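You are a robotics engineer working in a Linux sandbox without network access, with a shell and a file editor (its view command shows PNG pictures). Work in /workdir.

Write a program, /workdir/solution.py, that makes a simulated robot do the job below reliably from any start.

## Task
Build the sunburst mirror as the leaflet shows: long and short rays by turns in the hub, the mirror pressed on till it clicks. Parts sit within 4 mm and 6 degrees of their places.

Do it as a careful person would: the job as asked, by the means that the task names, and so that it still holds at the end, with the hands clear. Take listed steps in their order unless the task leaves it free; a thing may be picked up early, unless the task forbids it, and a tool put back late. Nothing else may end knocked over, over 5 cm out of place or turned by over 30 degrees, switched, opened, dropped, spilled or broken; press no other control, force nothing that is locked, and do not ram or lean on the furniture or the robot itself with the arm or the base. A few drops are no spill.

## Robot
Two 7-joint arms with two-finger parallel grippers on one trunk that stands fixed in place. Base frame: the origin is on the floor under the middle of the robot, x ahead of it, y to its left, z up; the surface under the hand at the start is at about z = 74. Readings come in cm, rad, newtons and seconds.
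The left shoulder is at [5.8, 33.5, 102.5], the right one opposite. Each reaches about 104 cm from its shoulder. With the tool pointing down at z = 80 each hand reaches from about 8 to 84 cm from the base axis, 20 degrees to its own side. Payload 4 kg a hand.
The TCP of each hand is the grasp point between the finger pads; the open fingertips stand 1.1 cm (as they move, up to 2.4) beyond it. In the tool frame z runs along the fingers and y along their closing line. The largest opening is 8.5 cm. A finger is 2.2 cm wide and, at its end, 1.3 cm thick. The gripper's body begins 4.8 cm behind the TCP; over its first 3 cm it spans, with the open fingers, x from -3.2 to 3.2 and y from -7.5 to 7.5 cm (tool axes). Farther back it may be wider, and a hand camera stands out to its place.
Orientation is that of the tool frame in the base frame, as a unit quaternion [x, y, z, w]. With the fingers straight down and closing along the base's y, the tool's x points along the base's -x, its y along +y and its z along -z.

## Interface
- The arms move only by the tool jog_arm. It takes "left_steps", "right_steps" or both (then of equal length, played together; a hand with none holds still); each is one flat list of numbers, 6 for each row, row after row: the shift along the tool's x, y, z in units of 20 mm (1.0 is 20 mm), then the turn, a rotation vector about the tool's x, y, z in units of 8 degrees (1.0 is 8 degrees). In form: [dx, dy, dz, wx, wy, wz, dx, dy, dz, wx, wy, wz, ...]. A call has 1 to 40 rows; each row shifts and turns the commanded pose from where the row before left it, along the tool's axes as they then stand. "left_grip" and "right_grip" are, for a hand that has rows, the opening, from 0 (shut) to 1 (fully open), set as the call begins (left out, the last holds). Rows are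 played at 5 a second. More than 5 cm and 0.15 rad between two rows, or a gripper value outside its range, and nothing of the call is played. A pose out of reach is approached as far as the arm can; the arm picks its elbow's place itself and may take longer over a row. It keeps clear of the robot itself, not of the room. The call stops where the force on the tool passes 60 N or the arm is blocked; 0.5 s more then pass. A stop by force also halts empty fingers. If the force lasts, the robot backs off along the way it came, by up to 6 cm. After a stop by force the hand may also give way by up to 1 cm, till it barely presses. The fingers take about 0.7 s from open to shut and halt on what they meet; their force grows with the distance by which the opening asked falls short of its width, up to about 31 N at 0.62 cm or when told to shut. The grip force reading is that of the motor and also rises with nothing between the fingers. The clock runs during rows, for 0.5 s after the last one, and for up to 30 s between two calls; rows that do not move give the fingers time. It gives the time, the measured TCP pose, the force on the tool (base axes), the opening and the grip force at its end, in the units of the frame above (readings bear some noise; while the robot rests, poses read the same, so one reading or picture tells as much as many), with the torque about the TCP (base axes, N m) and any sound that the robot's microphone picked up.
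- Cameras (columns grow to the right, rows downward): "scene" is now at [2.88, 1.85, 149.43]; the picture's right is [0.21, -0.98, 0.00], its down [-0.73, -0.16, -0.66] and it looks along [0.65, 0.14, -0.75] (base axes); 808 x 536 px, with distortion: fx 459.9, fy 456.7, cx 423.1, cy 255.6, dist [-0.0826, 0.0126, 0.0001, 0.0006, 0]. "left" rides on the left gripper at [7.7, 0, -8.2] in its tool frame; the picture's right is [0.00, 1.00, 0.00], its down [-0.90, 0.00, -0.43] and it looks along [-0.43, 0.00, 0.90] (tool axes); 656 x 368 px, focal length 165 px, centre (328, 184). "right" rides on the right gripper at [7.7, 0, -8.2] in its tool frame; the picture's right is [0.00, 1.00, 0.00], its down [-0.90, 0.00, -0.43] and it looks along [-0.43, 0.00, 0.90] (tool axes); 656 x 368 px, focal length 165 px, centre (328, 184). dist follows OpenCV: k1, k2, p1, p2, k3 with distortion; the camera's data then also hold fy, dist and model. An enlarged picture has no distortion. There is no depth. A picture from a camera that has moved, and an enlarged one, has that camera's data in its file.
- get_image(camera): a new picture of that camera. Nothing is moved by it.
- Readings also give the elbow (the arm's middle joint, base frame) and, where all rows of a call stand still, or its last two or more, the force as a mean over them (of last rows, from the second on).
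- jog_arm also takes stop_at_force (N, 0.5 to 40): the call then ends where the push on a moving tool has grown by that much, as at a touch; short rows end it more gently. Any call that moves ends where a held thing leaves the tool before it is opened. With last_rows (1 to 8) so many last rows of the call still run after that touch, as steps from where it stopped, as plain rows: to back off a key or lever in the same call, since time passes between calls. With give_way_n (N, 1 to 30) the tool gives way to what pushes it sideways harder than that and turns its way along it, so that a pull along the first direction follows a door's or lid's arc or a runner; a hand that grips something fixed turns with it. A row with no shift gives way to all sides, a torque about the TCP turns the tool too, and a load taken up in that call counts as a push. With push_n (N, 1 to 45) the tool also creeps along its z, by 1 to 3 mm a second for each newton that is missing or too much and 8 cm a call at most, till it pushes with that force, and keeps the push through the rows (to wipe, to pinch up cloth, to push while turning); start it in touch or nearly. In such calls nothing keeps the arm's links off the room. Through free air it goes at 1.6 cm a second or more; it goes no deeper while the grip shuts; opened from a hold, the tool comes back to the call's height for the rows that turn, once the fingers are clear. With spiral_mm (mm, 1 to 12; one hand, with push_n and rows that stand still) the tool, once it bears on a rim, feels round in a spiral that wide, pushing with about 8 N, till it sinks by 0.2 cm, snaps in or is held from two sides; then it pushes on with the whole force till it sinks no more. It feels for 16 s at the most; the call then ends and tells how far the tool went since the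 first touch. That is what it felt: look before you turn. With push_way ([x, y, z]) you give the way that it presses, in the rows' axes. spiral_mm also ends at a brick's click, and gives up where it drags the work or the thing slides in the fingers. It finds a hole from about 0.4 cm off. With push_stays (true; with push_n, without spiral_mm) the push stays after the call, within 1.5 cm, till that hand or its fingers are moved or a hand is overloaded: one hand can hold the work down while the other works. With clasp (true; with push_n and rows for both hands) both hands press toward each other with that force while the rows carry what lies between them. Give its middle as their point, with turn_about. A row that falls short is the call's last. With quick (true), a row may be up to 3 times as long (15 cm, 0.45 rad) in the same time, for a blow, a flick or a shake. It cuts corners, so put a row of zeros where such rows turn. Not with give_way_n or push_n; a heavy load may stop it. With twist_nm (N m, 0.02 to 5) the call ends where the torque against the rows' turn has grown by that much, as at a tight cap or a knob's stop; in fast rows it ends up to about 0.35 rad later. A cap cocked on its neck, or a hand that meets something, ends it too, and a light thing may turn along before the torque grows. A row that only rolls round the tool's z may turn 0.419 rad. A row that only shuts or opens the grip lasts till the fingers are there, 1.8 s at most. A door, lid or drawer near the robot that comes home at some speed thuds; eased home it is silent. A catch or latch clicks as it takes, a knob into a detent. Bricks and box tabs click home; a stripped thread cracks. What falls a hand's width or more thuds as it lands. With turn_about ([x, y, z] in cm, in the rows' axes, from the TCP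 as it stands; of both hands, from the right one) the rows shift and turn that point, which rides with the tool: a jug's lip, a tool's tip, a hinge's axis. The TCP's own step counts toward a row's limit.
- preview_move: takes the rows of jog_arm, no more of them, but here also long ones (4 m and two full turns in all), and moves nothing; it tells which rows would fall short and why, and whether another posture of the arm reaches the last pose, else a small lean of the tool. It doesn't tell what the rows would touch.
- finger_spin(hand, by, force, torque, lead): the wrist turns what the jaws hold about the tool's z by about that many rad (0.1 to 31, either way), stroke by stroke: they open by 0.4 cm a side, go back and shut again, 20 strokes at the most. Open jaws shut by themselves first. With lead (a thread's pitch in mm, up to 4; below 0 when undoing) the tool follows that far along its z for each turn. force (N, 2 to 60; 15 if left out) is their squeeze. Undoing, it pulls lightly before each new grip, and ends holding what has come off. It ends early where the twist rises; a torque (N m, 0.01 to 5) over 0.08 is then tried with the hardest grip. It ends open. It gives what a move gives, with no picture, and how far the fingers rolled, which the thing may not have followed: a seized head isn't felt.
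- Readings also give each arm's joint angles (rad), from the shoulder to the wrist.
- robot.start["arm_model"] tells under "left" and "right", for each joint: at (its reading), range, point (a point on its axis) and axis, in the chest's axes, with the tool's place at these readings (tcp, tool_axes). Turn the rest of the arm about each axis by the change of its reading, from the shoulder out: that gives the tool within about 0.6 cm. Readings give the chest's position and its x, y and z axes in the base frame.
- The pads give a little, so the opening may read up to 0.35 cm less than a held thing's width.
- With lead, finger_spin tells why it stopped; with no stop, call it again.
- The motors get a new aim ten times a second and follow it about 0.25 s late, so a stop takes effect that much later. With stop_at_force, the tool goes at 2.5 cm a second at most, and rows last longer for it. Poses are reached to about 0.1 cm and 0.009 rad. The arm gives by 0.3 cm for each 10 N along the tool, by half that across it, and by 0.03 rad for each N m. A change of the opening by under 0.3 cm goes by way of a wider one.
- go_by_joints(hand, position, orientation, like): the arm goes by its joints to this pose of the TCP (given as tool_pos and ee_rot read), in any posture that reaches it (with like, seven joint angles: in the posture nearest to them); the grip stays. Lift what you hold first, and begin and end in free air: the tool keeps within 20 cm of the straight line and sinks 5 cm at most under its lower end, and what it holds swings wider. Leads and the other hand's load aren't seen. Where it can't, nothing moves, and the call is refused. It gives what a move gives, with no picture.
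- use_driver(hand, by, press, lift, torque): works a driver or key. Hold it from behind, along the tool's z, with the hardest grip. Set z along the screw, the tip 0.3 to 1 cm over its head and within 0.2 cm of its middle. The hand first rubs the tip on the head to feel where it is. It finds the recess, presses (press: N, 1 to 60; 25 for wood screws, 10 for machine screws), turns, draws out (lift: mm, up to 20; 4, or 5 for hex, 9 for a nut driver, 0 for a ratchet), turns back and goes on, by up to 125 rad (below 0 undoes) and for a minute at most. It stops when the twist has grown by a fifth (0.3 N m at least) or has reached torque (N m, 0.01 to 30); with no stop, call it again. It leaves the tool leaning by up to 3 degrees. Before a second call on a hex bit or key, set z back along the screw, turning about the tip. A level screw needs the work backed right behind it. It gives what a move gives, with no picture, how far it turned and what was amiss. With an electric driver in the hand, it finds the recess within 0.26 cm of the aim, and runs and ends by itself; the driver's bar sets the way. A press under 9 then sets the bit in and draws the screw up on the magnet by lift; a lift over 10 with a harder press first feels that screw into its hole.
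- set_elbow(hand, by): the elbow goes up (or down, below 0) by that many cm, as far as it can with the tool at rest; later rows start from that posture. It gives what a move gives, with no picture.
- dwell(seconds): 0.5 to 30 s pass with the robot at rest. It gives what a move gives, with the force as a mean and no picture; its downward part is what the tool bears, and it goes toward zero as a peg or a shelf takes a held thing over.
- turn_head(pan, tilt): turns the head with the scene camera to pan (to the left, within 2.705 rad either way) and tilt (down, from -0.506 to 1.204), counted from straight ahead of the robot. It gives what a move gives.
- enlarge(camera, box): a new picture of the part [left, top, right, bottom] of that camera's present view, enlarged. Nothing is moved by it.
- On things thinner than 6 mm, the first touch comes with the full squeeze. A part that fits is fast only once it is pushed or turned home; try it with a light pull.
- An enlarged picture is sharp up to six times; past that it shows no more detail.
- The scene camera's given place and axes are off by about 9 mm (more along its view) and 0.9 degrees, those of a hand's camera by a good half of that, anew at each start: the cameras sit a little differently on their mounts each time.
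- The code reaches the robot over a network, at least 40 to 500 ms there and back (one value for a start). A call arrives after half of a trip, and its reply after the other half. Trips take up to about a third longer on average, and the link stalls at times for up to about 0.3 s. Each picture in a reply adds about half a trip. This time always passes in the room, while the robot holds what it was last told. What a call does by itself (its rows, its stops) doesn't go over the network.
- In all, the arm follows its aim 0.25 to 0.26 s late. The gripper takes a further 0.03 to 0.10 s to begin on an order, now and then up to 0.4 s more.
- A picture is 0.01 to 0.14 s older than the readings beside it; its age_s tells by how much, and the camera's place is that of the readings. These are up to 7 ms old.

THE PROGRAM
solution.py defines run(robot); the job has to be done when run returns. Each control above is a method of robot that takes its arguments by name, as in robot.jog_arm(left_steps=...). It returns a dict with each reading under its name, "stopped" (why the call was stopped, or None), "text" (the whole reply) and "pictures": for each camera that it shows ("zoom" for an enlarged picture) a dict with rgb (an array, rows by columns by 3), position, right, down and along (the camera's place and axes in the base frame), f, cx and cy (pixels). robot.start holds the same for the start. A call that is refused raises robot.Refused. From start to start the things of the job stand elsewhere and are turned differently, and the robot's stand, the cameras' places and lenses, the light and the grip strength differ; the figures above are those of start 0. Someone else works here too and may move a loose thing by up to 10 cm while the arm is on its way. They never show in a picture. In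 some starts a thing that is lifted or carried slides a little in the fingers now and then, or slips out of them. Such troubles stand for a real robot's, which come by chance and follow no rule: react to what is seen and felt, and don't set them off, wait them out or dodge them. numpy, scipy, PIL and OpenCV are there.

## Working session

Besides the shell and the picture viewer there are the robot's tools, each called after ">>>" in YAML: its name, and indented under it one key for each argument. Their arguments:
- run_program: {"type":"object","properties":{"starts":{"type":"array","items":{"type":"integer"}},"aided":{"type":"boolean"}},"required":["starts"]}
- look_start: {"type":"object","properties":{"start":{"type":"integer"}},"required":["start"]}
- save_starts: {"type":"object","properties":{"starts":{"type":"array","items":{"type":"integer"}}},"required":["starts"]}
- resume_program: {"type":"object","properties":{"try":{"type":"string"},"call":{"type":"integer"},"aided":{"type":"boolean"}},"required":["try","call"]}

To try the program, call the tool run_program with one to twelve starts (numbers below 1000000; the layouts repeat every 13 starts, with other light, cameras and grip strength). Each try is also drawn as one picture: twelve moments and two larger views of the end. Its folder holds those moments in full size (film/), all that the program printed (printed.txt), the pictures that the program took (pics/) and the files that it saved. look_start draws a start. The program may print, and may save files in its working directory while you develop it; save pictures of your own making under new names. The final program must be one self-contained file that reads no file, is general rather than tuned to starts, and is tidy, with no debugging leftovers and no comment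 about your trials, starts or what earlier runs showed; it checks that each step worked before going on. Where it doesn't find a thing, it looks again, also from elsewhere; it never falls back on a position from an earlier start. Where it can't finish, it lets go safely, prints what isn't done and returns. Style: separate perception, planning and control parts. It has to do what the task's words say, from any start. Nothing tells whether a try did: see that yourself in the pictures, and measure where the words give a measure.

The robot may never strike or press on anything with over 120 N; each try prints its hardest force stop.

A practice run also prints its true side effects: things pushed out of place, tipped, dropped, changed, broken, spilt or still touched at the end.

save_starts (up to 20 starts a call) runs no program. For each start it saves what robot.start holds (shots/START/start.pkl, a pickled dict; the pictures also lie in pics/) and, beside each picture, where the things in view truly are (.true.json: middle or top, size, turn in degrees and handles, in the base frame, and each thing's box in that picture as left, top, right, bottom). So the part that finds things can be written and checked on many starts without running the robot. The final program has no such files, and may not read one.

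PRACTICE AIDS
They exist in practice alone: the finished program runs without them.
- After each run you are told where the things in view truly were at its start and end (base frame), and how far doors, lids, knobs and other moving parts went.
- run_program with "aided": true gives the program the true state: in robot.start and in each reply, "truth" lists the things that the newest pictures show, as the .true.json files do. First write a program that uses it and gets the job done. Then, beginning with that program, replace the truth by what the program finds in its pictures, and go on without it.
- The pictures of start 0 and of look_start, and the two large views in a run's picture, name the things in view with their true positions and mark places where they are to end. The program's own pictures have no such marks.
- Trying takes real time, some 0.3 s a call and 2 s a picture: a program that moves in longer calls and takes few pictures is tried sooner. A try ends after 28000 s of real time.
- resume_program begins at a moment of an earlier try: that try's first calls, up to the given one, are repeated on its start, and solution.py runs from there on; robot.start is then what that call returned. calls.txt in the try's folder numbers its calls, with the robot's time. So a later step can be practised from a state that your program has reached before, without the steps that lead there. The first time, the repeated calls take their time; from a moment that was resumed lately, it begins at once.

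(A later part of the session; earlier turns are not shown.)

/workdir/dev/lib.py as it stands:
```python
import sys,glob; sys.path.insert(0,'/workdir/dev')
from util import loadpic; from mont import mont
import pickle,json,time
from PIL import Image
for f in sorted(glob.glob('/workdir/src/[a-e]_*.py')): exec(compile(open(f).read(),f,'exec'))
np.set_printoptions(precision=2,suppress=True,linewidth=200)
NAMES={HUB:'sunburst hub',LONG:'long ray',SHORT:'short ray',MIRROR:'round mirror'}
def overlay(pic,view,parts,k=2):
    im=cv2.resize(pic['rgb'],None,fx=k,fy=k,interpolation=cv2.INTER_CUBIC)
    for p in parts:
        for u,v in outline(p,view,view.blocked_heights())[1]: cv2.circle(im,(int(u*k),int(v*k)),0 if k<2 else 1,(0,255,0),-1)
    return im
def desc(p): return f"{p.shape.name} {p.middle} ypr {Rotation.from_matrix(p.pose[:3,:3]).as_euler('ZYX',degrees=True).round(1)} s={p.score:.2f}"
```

>>> run_program:
  starts: [7,8,9,10,11,12]

```text
start 7: the program ran to its end; ended at 771 s after 395 calls; force stops 0; side effects: none; picture: runs/015_start7/film.png
truly, at the start (base frame, cm): sunburst hub middle [66.1, 10.2, 75.9], turned 101.0 degrees; long ray middle [58.6, 26.5, 75.8], turned -109.0 degrees; short ray middle [52.9, -16.2, 75.8], turned -97.0 degrees; long ray middle [66.9, 36.8, 75.8], turned 83.0 degrees; short ray middle [58.3, -4.4, 75.8], turned -5.0 degrees; long ray middle [71.4, 24.6, 75.8], turned -172.0 degrees; short ray middle [69.0, -5.1, 75.8], turned 134.0 degrees; long ray middle [77.4, 33.1, 75.8], turned -32.0 degrees; short ray middle [81.1, -12.9, 75.8], turned -174.0 degrees; round mirror middle [63.5, -19.7, 75.6], turned -119.0 degrees; sunburst mirror project board middle [69.0, 11.9, 74.4], turned -93.0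 degrees
truly, at the end (base frame, cm): sunburst hub middle [66.0, 10.2, 75.9], turned 101.0 degrees; long ray middle [61.8, 3.9, 75.8], turned -124.0 degrees; short ray middle [67.2, 4.4, 75.8], turned -79.0 degrees; long ray middle [70.4, 16.5, 75.8], turned 56.0 degrees; short ray middle [60.2, 9.1, 75.8], turned -169.0 degrees; long ray middle [59.7, 14.5, 75.8], turned 146.0 degrees; short ray middle [64.9, 15.9, 75.8], turned 101.0 degrees; long ray middle [72.3, 6.0, 75.8], turned -34.0 degrees; short ray middle [71.8, 11.3, 75.8], turned 11.0 degrees; round mirror middle [66.0, 10.2, 77.1], turned -118.0 degrees
Done: the mirror has clicked and all parts sit within 2.5 mm and 1.1 degrees of their places.

start 8: the program ran to its end; ended at 884 s after 446 calls; force stops 0; side effects: none; picture: runs/015_start8/film.png
truly, at the start (base frame, cm): sunburst hub middle [66.1, 30.5, 75.9], turned -158.0 degrees; long ray middle [57.2, 44.3, 75.8], turned -89.0 degrees; short ray middle [59.0, 0.4, 75.8], turned -87.0 degrees; long ray middle [62.9, 49.9, 75.8], turned -101.0 degrees; short ray middle [62.4, 7.8, 75.8], turned -6.0 degrees; long ray middle [73.6, 47.5, 75.8], turned -100.0 degrees; short ray middle [71.3, 4.5, 75.8], turned 134.0 degrees; long ray middle [82.6, 54.1, 75.7], turned 128.0 degrees; short ray middle [81.5, 5.6, 75.8], turned -17.0 degrees; round mirror middle [66.6, -3.8, 75.6], turned 87.0 degrees; sunburst mirror project board middle [69.5, 19.5, 74.4], turned -90.0 degrees
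truly, at the end (base frame, cm): sunburst hub middle [66.1, 30.5, 75.9], turned -158.0 degrees; long ray middle [59.2, 33.4, 75.8], turned 157.0 degrees; short ray middle [68.3, 25.0, 75.8], turned -68.0 degrees; long ray middle [63.1, 23.5, 75.8], turned -113.0 degrees; short ray middle [71.5, 32.6, 75.8], turned 22.0 degrees; long ray middle [69.1, 37.4, 75.8], turned 67.0 degrees; short ray middle [63.9, 35.9, 75.8], turned 112.0 degrees; long ray middle [73.1, 27.4, 75.8], turned -23.0 degrees; short ray middle [60.7, 28.3, 75.8], turned -158.0 degrees; round mirror middle [66.1, 30.5, 77.1], turned 85.0 degrees
Setback: the place for the long ray is no longer free.
Setback: the fingers did not close on the long ray.
Setback: the mirror slipped out of the left hand.
Done: the mirror has clicked and all parts sit within 2.0 mm and 1.5 degrees of their places.

start 9: the program ran to its end; ended at 1053 s after 488 calls; force stops 0; side effects: none; picture: runs/015_start9/film.png
truly, at the start (base frame, cm): sunburst hub middle [63.7, 9.2, 75.9], turned -40.0 degrees; long ray middle [56.5, 31.5, 75.8], turned 74.0 degrees; short ray middle [52.2, -9.0, 75.0], turned 99.0 degrees; long ray middle [66.0, 29.2, 75.8], turned 86.0 degrees; short ray middle [66.1, -14.6, 75.8], turned -94.0 degrees; long ray middle [75.2, 22.2, 75.8], turned 68.0 degrees; short ray middle [73.0, -14.6, 75.8], turned -88.0 degrees; long ray middle [94.3, 27.6, 75.0], turned -30.0 degrees; short ray middle [78.7, -11.6, 75.8], turned -98.0 degrees; round mirror middle [64.1, -26.3, 75.6], turned 113.0 degrees; sunburst mirror project board middle [69.5, 4.5, 74.4], turned -90.0 degrees
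truly, at the end (base frame, cm): sunburst hub middle [63.6, 9.1, 75.9], turned -41.0 degrees; long ray middle [57.9, 14.0, 75.8], turned 140.0 degrees; short ray middle [63.2, 15.0, 75.8], turned 95.0 degrees; long ray middle [58.8, 3.3, 75.8], turned -130.0 degrees; short ray middle [57.8, 8.6, 75.8], turned -175.0 degrees; long ray middle [68.6, 14.9, 75.8], turned 50.0 degrees; short ray middle [64.1, 3.3, 75.8], turned -85.0 degrees; long ray middle [69.4, 4.3, 75.8], turned -39.0 degrees; short ray middle [69.4, 9.6, 75.8], turned 4.0 degrees; round mirror middle [63.6, 9.1, 77.1], turned 107.0 degrees
Setback: the long ray has moved.
Setback: the long ray slipped out of the left hand.
Setback: the fingers did not close on the long ray.
Setback: the fingers did not close on the long ray.
Setback: the fingers did not close on the long ray.
Done: the mirror has clicked and all parts sit within 1.6 mm and 0.7 degrees of their places.

start 10: the program ran to its end; ended at 766 s after 411 calls; force stops 0; side effects: none; picture: runs/015_start10/film.png
truly, at the start (base frame, cm): sunburst hub middle [67.5, 11.3, 75.9], turned 3.0 degrees; long ray middle [56.0, 34.5, 75.8], turned 29.0 degrees; short ray middle [54.2, -9.8, 75.6], turned 119.0 degrees; long ray middle [66.3, 32.0, 75.8], turned -73.0 degrees; short ray middle [68.5, -14.2, 75.8], turned -95.0 degrees; long ray middle [74.1, 36.6, 75.8], turned -76.0 degrees; short ray middle [73.3, -16.0, 75.8], turned -88.0 degrees; long ray middle [78.5, 23.2, 75.8], turned -89.0 degrees; short ray middle [83.7, -12.4, 75.8], turned -110.0 degrees; round mirror middle [66.6, -25.4, 75.6], turned -64.0 degrees
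truly, at the end (base frame, cm): sunburst hub middle [67.5, 11.3, 75.9], turned 3.0 degrees; long ray middle [59.9, 10.8, 75.8], turned -176.0 degrees; short ray middle [63.0, 15.2, 75.8], turned 139.0 degrees; long ray middle [67.0, 18.8, 75.8], turned 94.0 degrees; short ray middle [63.7, 6.9, 75.8], turned -131.0 degrees; long ray middle [68.0, 3.7, 75.8], turned -87.0 degrees; short ray middle [71.4, 15.6, 75.8], turned 48.0 degrees; long ray middle [75.1, 11.7, 75.8], turned 4.0 degrees; short ray middle [71.9, 7.4, 75.8], turned -42.0 degrees; round mirror middle [67.5, 11.3, 77.1], turned -56.0 degrees
Setback: the short ray has moved.
Done: the mirror has clicked and all parts sit within 1.2 mm and 1.2 degrees of their places.

start 11: the program ran to its end; ended at 826 s after 453 calls; force stops 0; side effects: none; picture: runs/015_start11/film.png
truly, at the start (base frame, cm): sunburst hub middle [72.7, 17.3, 75.9], turned 113.0 degrees; long ray middle [59.4, 21.1, 75.8], turned 95.0 degrees; short ray middle [53.8, -2.2, 75.6], turned 114.0 degrees; long ray middle [66.0, 34.2, 75.8], turned 86.0 degrees; short ray middle [66.3, -11.1, 75.8], turned -163.0 degrees; long ray middle [74.5, 38.7, 75.8], turned -85.0 degrees; short ray middle [68.7, -0.8, 75.8], turned 172.0 degrees; long ray middle [83.1, 23.3, 75.8], turned 80.0 degrees; short ray middle [82.0, -14.1, 75.8], turned 173.0 degrees; round mirror middle [64.2, -20.8, 75.6], turned -41.0 degrees; sunburst mirror project board middle [69.5, 9.5, 74.4], turned -90.0 degrees
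truly, at the end (base frame, cm): sunburst hub middle [72.7, 17.3, 75.9], turned 114.0 degrees; long ray middle [65.7, 20.1, 75.8], turned 158.0 degrees; short ray middle [78.0, 19.7, 75.8], turned 23.0 degrees; long ray middle [69.9, 10.2, 75.8], turned -112.0 degrees; short ray middle [67.3, 14.9, 75.8], turned -156.0 degrees; long ray middle [75.6, 24.3, 75.8], turned 67.0 degrees; short ray middle [70.4, 22.7, 75.8], turned 113.0 degrees; long ray middle [79.8, 14.6, 75.8], turned -21.0 degrees; short ray middle [75.1, 11.8, 75.8], turned -66.0 degrees; round mirror middle [72.7, 17.3, 77.1], turned -50.0 degrees
Setback: the short ray has moved.
Done: the mirror has clicked and all parts sit within 1.6 mm and 1.7 degrees of their places.

start 12: the program ran to its end; ended at 736 s after 315 calls; force stops 0; side effects: none; picture: runs/015_start12/film.png
truly, at the start (base frame, cm): sunburst hub middle [69.5, -0.5, 75.9], turned -90.0 degrees; long ray middle [59.1, 27.5, 75.8], turned 79.0 degrees; short ray middle [61.1, -23.4, 75.8], turned -2.0 degrees; long ray middle [66.8, 12.2, 75.8], turned 5.0 degrees; short ray middle [64.3, -15.6, 75.8], turned 96.0 degrees; long ray middle [73.0, 24.2, 75.8], turned 92.0 degrees; short ray middle [72.8, -13.9, 75.8], turned -99.0 degrees; long ray middle [80.0, 27.3, 75.8], turned -89.0 degrees; short ray middle [76.5, -26.3, 75.8], turned 112.0 degrees; round mirror middle [65.0, -34.1, 75.6], turned 46.0 degrees; sunburst mirror project board middle [69.5, -0.5, 74.4], turned -90.0 degrees
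truly, at the end (base frame, cm): sunburst hub middle [69.5, -0.5, 75.9], turned -90.0 degrees; long ray middle [61.9, -0.5, 75.8], turned -180.0 degrees; short ray middle [73.7, 3.6, 75.8], turned 45.0 degrees; long ray middle [69.4, 7.0, 75.8], turned 90.0 degrees; short ray middle [65.3, -4.7, 75.8], turned -136.0 degrees; long ray middle [77.0, -0.5, 75.8], turned 0.0 degrees; short ray middle [72.8, -13.9, 75.8], turned -99.0 degrees; long ray middle [69.5, -8.1, 75.8], turned -90.0 degrees; short ray middle [65.4, 3.6, 75.8], turned 135.0 degrees; round mirror middle [65.0, -34.1, 75.6], turned 46.0 degrees
Setback: the long ray has moved.
Setback: the long ray slipped out of the left hand.
Not done: 1 x short ray not in place; 1 x mirror not in place; the mirror has not clicked.
```

```bash
cd /workdir; ls; ls runs | tail -20; wc -l src/*; cat dev/lg.sh; cat dev/t_survey2.py
```

```text
dev
pics
runs
shots
solution.py
src
start0
008_start0
008_start5
009_start0
009_start7
010_start0
011_start0
012_start0
013_start0
013_start2
013_start5
014_start1
014_start3
014_start4
014_start6
015_start10
015_start11
015_start12
015_start7
015_start8
015_start9
  203 src/a_model.py
  463 src/b_perception.py
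  522 src/c_planning.py
  200 src/d_control.py
  389 src/e_job.py
 1777 total
#!/bin/sh
# lg.sh RUN_start [from to] : compact log
f=/workdir/runs/$1/log.txt
awk -v a=${2:-0} -v b=${3:-99999} '$1>=a && $1<=b' $f | grep -v ' drift ' | grep -v 'lower 0.00 ()' | grep -v ' then same' | grep -Ev 'held v[0-9]+ 0\.[789][0-9] \[' | sed -E 's/ +/ /g; s/\[ /[/g; s/ \]/]/g; s/-?0\. -?0\.\]/]/g; s/ x\[.*roll/ roll/' | cut -c1-${W:-230}
exec(open('/workdir/dev/lib.py').read())
for s in (0,1,2,4,5,6,7,8,9,10,11,12):
    S=pickle.load(open(f'runs/006_start{s}/shots.pkl','rb')); T=S[0]['truth']; t0=time.time()
    v=View(S[0]['pic'],np.eye(4)); b=find_board(v,((42,-52),(98,68)))
    B=Bench(b); review(B.parts,[View(x['pic'],np.eye(4)) for x in S[1:]],B.area,B.ground); t1=time.time()-t0
    review(B.parts,[View(x['pic'],np.eye(4)) for x in S[1:]],B.area,B.ground,slack=.5)
    print(s,b[:2,3],round(yaw_of(b)/DEG,1),len(B.parts),{k.name:n for k,n in B.missing.items()},np.array([p.score for p in B.parts]),round(t1,1),round(time.time()-t0-t1,1))
```

```bash
cd /workdir; cat src/b_perception.py
```

```text
# ======================================================================================
# Perception
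# ======================================================================================

def spread(along, across, height, roll, pitch, yaw):
    """How far a part may be from its expected pose, in its own axes (cm and degrees)."""
    return np.array([along, across, height, roll * DEG, pitch * DEG, yaw * DEG])


FLAT = spread(3, 3, 1e-4, 1e-3, 1e-3, 30)
LYING = spread(3, 3, 0.4, 3, 5, 30)
SQUARED = spread(0.3, 0.3, 0.03, 1, 0.7, 3)
SLID = spread(0.5, 0.1, 0.2, 1, 4, 1.5)
HAND_MOUNT = spread(0.5, 0.5, 1, 0.6, 0.6, 0.6)
SCENE_MOUNT = spread(1, 1, 2, 1, 1, 1)
POOR_SCORE, GOOD_SCORE, SURE_SCORE = 0.45, 0.55, 0.68


def camera_pose(picture):
    """The camera's pose as the robot gives it."""
    pose = np.eye(4)
    axes = np.c_[picture["right"], picture["down"], picture["along"]]
    pose[:3, :3] = Rotation.from_matrix(axes).as_matrix()
    pose[:3, 3] = picture["position"]
    return pose


class View:
    """An undistorted picture with its camera; `mount` corrects the camera's given pose."""

    def __init__(self, picture, mount):
        self.given = camera_pose(picture)
        self.mount = mount
        self.tool = None        # for a hand's camera, the pose of the hand
        self.hidden = []        # convex pieces that block the view
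        self.focal = picture["f"]
        self.centre = np.array([picture["cx"], picture["cy"]])
        smooth = cv2.GaussianBlur(picture["rgb"].astype(np.float32), (0, 0), 0.6)
        red, green, blue = np.moveaxis(np.log(smooth + 12), 2, 0)
        # Warmth, greenness and brightness: ratios, so that they hardly depend on the light.
        self.colour = np.dstack([red - blue, green - (red + blue) / 2, 0.15 * (red + green + blue)])
        self.size = np.array(self.colour.shape[1::-1])

    @property
    def mount(self):
        return inverse(self.given) @ self.pose

    @mount.setter
    def mount(self, mount):
        self.pose = self.given @ mount

    def local(self, points):
        return (np.asarray(points) - self.pose[:3, 3]) @ self.pose[:3, :3]

    def project(self, points):
        local = self.local(points)
        return self.centre + self.focal * local[..., :2] / np.maximum(local[..., 2:], 0.5)

    def scale(self, point):
        """Pixels for each cm at that point."""
        return self.focal / max(self.local(point)[2], 1.0)

    def along_sight(self, point, z):
        """The point at height z that lies on the same line of sight."""
        eye = self.pose[:3, 3]
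        return eye + (point - eye) * (z - eye[2]) / (point[2] - eye[2])

    def contains(self, pixels, margin=4):
        return ((pixels > margin) & (pixels < self.size - margin)).all(-1)

    def sample(self, pixels):
        pixels = (pixels - 0.5).astype(np.float32)
        return cv2.remap(self.colour, pixels[..., 0], pixels[..., 1], cv2.INTER_LINEAR,
                         borderMode=cv2.BORDER_REPLICATE)

    def paint(self, pieces, values):
        """An image in which each convex piece is filled with its value, the highest on top."""
        image = np.zeros(self.size[::-1], np.float32)
        for value, piece in sorted(zip(values, pieces), key=lambda pair: pair[0]):
            hull = cv2.convexHull(self.project(piece).astype(np.float32))
            cv2.fillConvexPoly(image, np.round((hull - 0.5) * 16).astype(np.int32), float(value), shift=4)
        return image

    def cover(self, pieces):
        return self.paint(pieces, [1] * len(pieces)) > 0

    def blocked_heights(self, others=()):
        """For each pixel, the height up to which the hand or these parts hide an edge there."""
        pieces = [piece for other in others for piece in other.pieces()]
        heights = [piece[:, 2].max() - 0.25 for piece in pieces] + [1000] * len(self.hidden)
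        return cv2.dilate(self.paint(pieces + self.hidden, heights), np.ones((3, 3), np.uint8))


class TopMap:
    """A view redrawn as seen from straight above, true for things at height z."""
    STEP = 0.125

    def __init__(self, view, area, z):
        (x0, y0), (x1, y1) = area
        x, y = np.meshgrid(np.arange(x0, x1, self.STEP), np.arange(y0, y1, self.STEP))
        self.origin, self.z = np.array([x0, y0]), z
        pixels = view.project(np.dstack([x, y, np.full_like(x, z)]))
        colour = view.sample(pixels) * view.contains(pixels, 0)[..., None]
        warmth, green = colour[..., 0], colour[..., 1]
        self.gold = (np.clip((warmth - 0.45) / 0.3, 0, 1) * (green > 0)).astype(np.float32)
        self.felt = (warmth < -0.15) & (np.abs(green) < 0.2)
        self.gems = {LONG: (green > 0.17) & (warmth < -0.2), SHORT: green < -0.2}

    def point(self, cell):
        return np.r_[self.origin + np.asarray(cell) * self.STEP, self.z]

    def blobs(self, mask, least, most):
        """Middles of the patches of a mask whose area lies between least and most."""
        mask = cv2.morphologyEx(mask.astype(np.uint8), cv2.MORPH_CLOSE, np.ones((5, 5), np.uint8))
        found = []
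        for contour in cv2.findContours(mask, cv2.RETR_EXTERNAL, cv2.CHAIN_APPROX_NONE)[0]:
            moments = cv2.moments(cv2.convexHull(contour))
            if least < moments["m00"] * self.STEP ** 2 < most:
                found.append(self.point(np.array([moments["m10"], moments["m01"]]) / moments["m00"]))
        return found

    def gold_rings(self, bands, count):
        """The best places for a pattern of rings, given as (inner, outer, weight of gold)."""
        reach = int(max(band[1] for band in bands) / self.STEP)
        radius = np.hypot(*np.mgrid[-reach:reach + 1, -reach:reach + 1]) * self.STEP
        kernel = np.zeros(radius.shape, np.float32)
        for inner, outer, weight in bands:
            ring = (radius >= inner) & (radius < outer)
            kernel[ring] = weight / ring.sum()
        response = cv2.filter2D(self.gold, -1, kernel, borderType=cv2.BORDER_CONSTANT)
        found = []
        for _ in range(count):
            _, best, _, cell = cv2.minMaxLoc(response)
            if best > 0.15:
                found.append(self.point(cell))
                cv2.circle(response, cell, int(1.2 / self.STEP), 0, -1)
        return found


def outline(part, view, blocked=None, fine=True):
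    """Points on the part's visible outline, with their pixels and outward normals."""
    shape = part.shape
    close = fine and view.scale(part.middle) > 17
    # Silver walls mirror what they stand on, so that only the top faces show.
    solids = [solid[solid[:, 2] > 1] if shape.silver else solid for solid in shape.solids]
    pieces = [transform(part.pose, piece) for piece in solids + shape.marks + (shape.stones if close else [])]
    points, normals, is_solid = [], [], []
    for index, corners in enumerate(pieces):
        pixels = view.project(corners)
        start = cv2.convexHull(pixels.astype(np.float32), returnPoints=False)[:, 0]
        end = np.roll(start, -1)
        edges = pixels[end] - pixels[start]
        lengths = norm(edges) + 1e-9
        run = np.r_[0, np.cumsum(lengths)]
        count = int(np.clip(run[-1] / 3, 6, 160))
        where = (np.arange(count) + 0.5) * run[-1] / count
        edge = np.searchsorted(run, where) - 1
        share = ((where - run[edge]) / lengths[edge])[:, None]
        points.append(corners[start[edge]] * (1 - share) + corners[end[edge]] * share)
        normals.append(np.c_[edges[edge, 1], -edges[edge, 0]] / lengths[edge, None])
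        is_solid.append(np.full(count, index < len(shape.solids)))
    points, normals, is_solid = np.vstack(points), np.vstack(normals), np.concatenate(is_solid)
    pixels = view.project(points)
    keep = view.contains(pixels)
    column, row = np.clip(pixels + 2 * normals, 0, view.size - 1).astype(int).T
    keep &= ~is_solid | ~view.cover(pieces[:len(shape.solids) + len(shape.marks)])[row, column]
    if blocked is not None:
        keep &= points[:, 2] > blocked[row, column]
    return points[keep], pixels[keep], normals[keep]


def find_edges(view, pixels, normals, reach):
    """Offset and strength of the best colour edge within `reach` pixels along each normal."""
    steps = np.arange(-np.ceil(2 * reach) - 3, np.ceil(2 * reach) + 4) / 2
    line = pixels[:, None] + normals[:, None] * steps[:, None]
    aside = (normals[:, ::-1] * [1, -1])[:, None]
    profile = (view.sample(line + aside) + view.sample(line - aside)) / 2
    strength, steps = norm(profile[:, 4:] - profile[:, :-4]), steps[2:-2]
    best = np.argmax((strength * np.exp(-0.5 * (steps / reach) ** 2))[:, 1:-1], 1) + 1
    before, peak, after = (strength[np.arange(len(best)), best + k] for k in (-1, 0, 1))
    bend = np.minimum(before - 2 * peak + after, -1e-6)
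    return steps[best] + 0.5 * np.clip((before - after) / (2 * bend), -1, 1), peak


def agreement(part, view, blocked=None, slack=0.05, fine=True):
    """Share of the part's outline at which the picture has an edge, within `slack` cm."""
    _, pixels, normals = outline(part, view, blocked, fine)
    if len(pixels) < 25:
        return 0.0
    slack = max(slack * view.scale(part.middle), 0.9)
    offset, strength = find_edges(view, pixels, normals, 2.5 * slack)
    return float(np.mean(np.clip((strength - 0.04) / 0.12, 0, 1) / (1 + (offset / slack / 1.5) ** 4)))


def fit(guess, views, sigma, reach=0.5, others=(), mount_sigma=None):
    """Moves a part's model till its outline lies on the edges in the views.

    `sigma` ties the pose to the guess and `reach` is the first search distance.  With
    `mount_sigma` the mount that the views share is corrected along with the pose.
    """
    shape, pivot = guess.shape, make_pose(guess.shape.middle)
    part, change = Part(shape, guess.pose), np.zeros(12)
    prior = 1 / np.r_[sigma, np.full(6, 1e-6) if mount_sigma is None else mount_sigma] ** 2
    first_mount = views[0].mount
    blocked = [view.blocked_heights(others) for view in views]
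    rounds = max(int(np.log(reach / 0.07) / np.log(1.45)), 0) + 3
    for distance in reach / 1.45 ** np.arange(rounds):
        matrix, vector = np.diag(prior), -prior * change
        for view, mask in zip(views, blocked):
            points, pixels, normals = outline(part, view, mask, fine=distance < 0.2)
            if len(points) < 10:
                continue
            scale = view.scale(part.middle)
            search = max(max(distance, 0.08) * scale, 1.8)
            offset, strength = find_edges(view, pixels, normals, search)
            local = view.local(points)
            slope = np.c_[normals, -(normals * local[:, :2]).sum(1) / local[:, 2]] * view.focal / local[:, 2:]
            pull = slope @ view.pose[:3, :3].T @ part.pose[:3, :3]
            lever = transform(inverse(part.pose), points) - shape.middle
            jacobian = np.c_[pull, np.cross(lever, pull), -slope, -np.cross(local, slope)]
            weight = np.minimum(strength / 0.25, 1) / (1 + (2 * offset / search) ** 2) / search ** 2
            matrix += jacobian.T @ (jacobian * weight[:, None])
            vector += jacobian.T @ (weight * offset)
        step = np.linalg.solve(matrix, vector)
        change += step
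        part.pose = guess.pose @ pivot @ make_pose(change[:3], change[3:6]) @ inverse(pivot)
        if mount_sigma is not None:
            for view in views:
                view.mount = first_mount @ make_pose(change[6:9], change[9:])
    part.score = min(agreement(part, view, mask) for view, mask in zip(views, blocked))
    return part


def best_of(parts):
    return max(parts, key=lambda part: part.score)


def in_full_view(part, view):
    """Whether the view shows the whole part, large enough and from above."""
    pixels = view.project(transform(part.pose, np.vstack(part.shape.solids)))
    sight = view.pose[:3, 3] - part.middle
    if not view.contains(pixels).all() or sight[2] < 0.45 * norm(sight) or view.scale(part.middle) < 6:
        return False
    column, row = pixels.astype(int).T
    return view.cover(view.hidden)[row, column].mean() < 0.2


def neighbours(part, parts):
    """Those of the parts that may hide some of this one."""
    return [other for other in parts if other is not part
            and norm(other.middle - part.middle) < other.shape.radius + part.shape.radius + 3]


def clearances(part, ground):
    """Heights above the board or table of the corners of a part's underside."""
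    corners = np.vstack(part.shape.solids)
    corners = transform(part.pose, corners[corners[:, 2] == corners[:, 2].min()] * [1, 1, 0])
    return corners[:, 2] - ground(corners)


def locate(guess, views, ground, parts=(), reach=0.5):
    """A part's pose near a guess, measured in the first view.

    One view hardly tells depth and tilt, so the part counts as flat unless it lies across
    the board's edge or another part; even then it has to rest on something.
    """
    shape, view = guess.shape, views[0]
    others = neighbours(guess, parts)
    beside = footprints(part for part in parts if part is not guess and part.shape is not MIRROR)

    def laid_flat(part, reach):
        middle = view.along_sight(part.middle, BOARD_Z + HUB_TOP + shape.middle[2])
        if shape is not MIRROR or spacing(np.array([[*middle, 0.3]]), beside) > 0:
            middle = view.along_sight(middle, ground(part.middle) + shape.middle[2])
        pose = level_pose(*middle, yaw_of(part.pose)) @ make_pose(-shape.middle)
        return fit(Part(shape, pose), [view], FLAT, reach, others)

    def stands_clear(part):
        return shape is HUB or spacing(part.footprint(), beside) > -0.25

    flat = laid_flat(guess, reach)
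    if flat.score > SURE_SCORE and stands_clear(flat) and np.abs(clearances(flat, ground)).max() < 0.1:
        return flat
    free = fit(guess, views, LYING, reach, others)
    flat = best_of([flat, laid_flat(free, 0.2)])
    gap = clearances(free, ground).min()
    if gap < 0 or stands_clear(free):
        free.pose = shifted(free.pose, view.along_sight(free.middle, free.middle[2] - gap) - free.middle)
    free = fit(free, [view], FLAT, 0.15, others)
    return free if free.score > flat.score + 0.06 else flat


def ray_by_head(shape, head, yaw, rise=0.0):
    """A ray with the top of its head at that point and its tail raised by `rise`."""
    pose = make_pose(head, (0, 0, yaw)) @ make_pose(turn=(0, rise, 0))
    return Part(shape, pose @ make_pose((-shape.discs[-1, 0], 0, -1.7)))


def find_rays(view, top, shape, known):
    """Rays of one kind that show their gem: on the board, on the table or across an edge."""
    found = []
    for gem in top.blobs(top.gems[shape], 0.25, 6.0):
        if any(norm(view.along_sight(gem, part.head[2] + 1) - part.head) < 1.8 for part in known
               if part.shape is shape):
            continue
        head = view.along_sight(gem, BOARD_Z + 1.7)
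        yaws = np.arange(0, 360, 6) * DEG
        scores = [agreement(ray_by_head(shape, head, yaw), view, slack=0.2, fine=False) for yaw in yaws]
        peaks = [k for k in np.argsort(scores)[::-1]
                 if scores[k] >= max(scores[k - 1], scores[(k + 1) % len(yaws)])][:3]
        ray = best_of(fit(ray_by_head(shape, head, yaws[k]), [view], LYING) for k in peaks)
        slope = 0.8 / shape.radius
        tail = transform(ray.pose, [0.4, 0, 1.4])
        for z, rise in ((TABLE_Z, 0), (TABLE_Z + 0.2, 1.2 * slope), (BOARD_Z + 0.4, -slope),
                        (BOARD_Z, 1.6 * slope), (BOARD_Z + 1.5, -slope)):
            head = view.along_sight(gem, z + 1.7)
            x, y, _ = head - view.along_sight(tail, z + 1.4 + np.sin(rise) * shape.discs[-1, 0])
            ray = best_of([ray, fit(ray_by_head(shape, head, np.arctan2(y, x), rise), [view], LYING)])
        found.append(ray)
    return found


def find_hub(view, top, known):
    found = []
    for point in top.gold_rings([(3.0, 4.6, 1.0), (5.8, 6.8, -0.7)], 2):
        guesses = [Part(HUB, level_pose(*point[:2], BOARD_Z, yaw)) for yaw in np.arange(0, 45, 7.5) * DEG]
        found.append(best_of(fit(guess, [view], spread(3, 3, 0.4, 1.5, 1.5, 30), 0.7, neighbours(guess, known))
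                             for guess in guesses))
    return found


def find_mirror(view, top):
    found = []
    for point in top.gold_rings([(2.55, 2.95, 1.0), (0, 2.2, -1.0), (3.9, 4.6, -0.2)], 4):
        guesses = [Part(MIRROR, level_pose(*view.along_sight(point, z + 1.6)[:2], z, 0))
                   for z in (BOARD_Z, BOARD_Z + HUB_TOP)]
        found.append(best_of(fit(guess, [view], spread(3, 3, 0.4, 5, 5, 0.1), 0.7) for guess in guesses))
    return found


def find_parts(view, area, shapes, known=()):
    """The parts of these kinds that a view shows in an area ((x0, y0), (x1, y1)), known ones aside."""
    top = TopMap(view, area, BOARD_Z + HUB_TOP)
    parts = list(known)
    for shape in (LONG, SHORT, MIRROR, HUB):
        if shape not in shapes:
            continue
        found = (find_rays(view, top, shape, parts) if shape in RAYS else
                 find_mirror(view, top) if shape is MIRROR else find_hub(view, top, parts))
        for part in sorted(found, key=lambda part: -part.score):
            if (part.score > GOOD_SCORE and in_full_view(part, view)
                    and all(norm(part.head - other.head) > 1.7 for other in parts if other.shape is shape)):
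                parts.append(part)
    return parts[len(known):]


def review(parts, views, area, ground, held=None, slack=0.0):
    """Brings a list of parts up to date: a pose is kept while the views agree within `slack`."""
    for part in list(parts):
        view = next((view for view in views if in_full_view(part, view)), None)
        if part is held or view is None:
            continue

        def shift_to(other):
            return norm(view.project(other.ends) - view.project(part.ends)).max() / view.scale(part.middle)

        if part.seated:
            again = fit(part, [view], FLAT, 0.5, neighbours(part, parts))
            part.seated = again.score > POOR_SCORE and shift_to(again) < 1
        if not part.seated:
            again = locate(part, [view], ground, parts)
        part.score = again.score
        if again.score < GOOD_SCORE and not part.seated:
            parts.remove(part)
        elif shift_to(again) >= slack:
            part.pose = again.pose
    for view in views:
        def wanted(shape):
            return shape in RAYS or all(part.shape is not shape for part in parts)

        for part in find_parts(view, area, list(filter(wanted, KIT)), parts):
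            if wanted(part.shape):
                parts.append(locate(part, [view], ground, parts, 0.25))


def find_board(view, area):
    """Pose of the felt board, with x along its short side, or None."""
    top = TopMap(view, area, BOARD_Z)
    felt = cv2.morphologyEx(top.felt.astype(np.uint8), cv2.MORPH_OPEN, np.ones((9, 9), np.uint8))
    contours = cv2.findContours(felt, cv2.RETR_EXTERNAL, cv2.CHAIN_APPROX_SIMPLE)[0]
    if not contours:
        return None
    cell, size, angle = cv2.minAreaRect(max(contours, key=cv2.contourArea))
    if np.abs(np.sort(size) * top.STEP / 2 / BOARD_HALF - 1).max() > 0.2:
        return None
    return level_pose(*top.point(cell), wrap(angle * DEG + (size[0] > size[1]) * np.pi / 2, np.pi))


def follow_held(expected, view):
    """A held part's pose in a view from the same hand, also where it has slid in the fingers."""
    steady = fit(expected, [view], FLAT * [0.07, 0.03, 1, 1, 1, 0.03], 0.12)
    if steady.score > expected.score - 0.06:
        return steady
    # The pads leave it free only in their own plane.
    pivot = view.tool @ make_pose((0, 0, 1.5))
    slides = [pivot @ make_pose((x, 0, z), (0, turn * DEG, 0)) @ inverse(pivot) @ expected.pose
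              for x, z, turn in itertools.product(np.arange(-1, 1.1, 0.25), (-0.3, 0, 0.3, 0.6),
                                                  (-24, -16, -8, 0, 8, 16, 24))]
    blocked = view.blocked_heights()
    slides.sort(key=lambda pose: -agreement(Part(expected.shape, pose), view, blocked, 0.12))
    slid = best_of(fit(Part(expected.shape, pose), [view], SLID, 0.2) for pose in slides[:8])
    slid = best_of([slid, fit(slid, [view], SLID, 0.1)])
    return slid if slid.score > steady.score + 0.08 else steady


def best_mount(errors, sigma):
    """The camera mount that makes `errors(mount)`, in cm, least."""
    def residuals(change):
        return np.r_[np.ravel(errors(make_pose(change[:3], change[3:]))) / 0.1, change / sigma]

    change = least_squares(residuals, np.zeros(6), loss="soft_l1", x_scale=sigma).x
    return make_pose(change[:3], change[3:])


def calibrate_hand(views, sightings):
    """Corrects the mount in views of one flat-lying part; returns that part."""
    seen = [view.local(part.middle) for view, part in zip(views, sightings)]

    def places(mount):
        return np.array([transform(view.given @ mount, point) for view, point in zip(views, seen)])

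    shape = sightings[0].shape
    height = BOARD_Z + shape.middle[2]
    mount = best_mount(lambda mount: places(mount) - [*places(mount).mean(0)[:2], height], HAND_MOUNT)
    for view in views:
        view.mount = mount
    pose = level_pose(*places(mount).mean(0)[:2], height, yaw_of(sightings[0].pose))
    part = Part(shape, pose @ make_pose(-shape.middle))
    for reach in (0.6, 0.2):
        part = fit(part, views, FLAT, reach, mount_sigma=HAND_MOUNT)
    return part


def calibrate_scene(view, sightings, parts):
    """The scene camera's mount, from its sightings of parts that the hands have measured."""
    def partner(part, offset):
        return min((seen for seen in sightings if seen.shape is part.shape), default=None,
                   key=lambda seen: norm(seen.head - offset - part.head))

    def pairs_for(offset):
        pairs = [(partner(part, offset), part) for part in parts]
        return [(seen, part) for seen, part in pairs if seen and norm((seen.head - offset - part.head)[:2]) < 2.5]

    offsets = [seen.head - part.head for seen in sightings for part in parts if seen.shape is part.shape]
    pairs = max((pairs_for(offset) for offset in offsets if norm(offset) < 9), key=len, default=[])
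    if len(pairs) < 2:
        return None
    sights = view.local([seen.head for seen, _ in pairs])
    sights /= norm(sights)[:, None]
    heads = [part.head for _, part in pairs]
    return best_mount(lambda mount: np.cross(sights, transform(inverse(view.given @ mount), heads)), SCENE_MOUNT)
```

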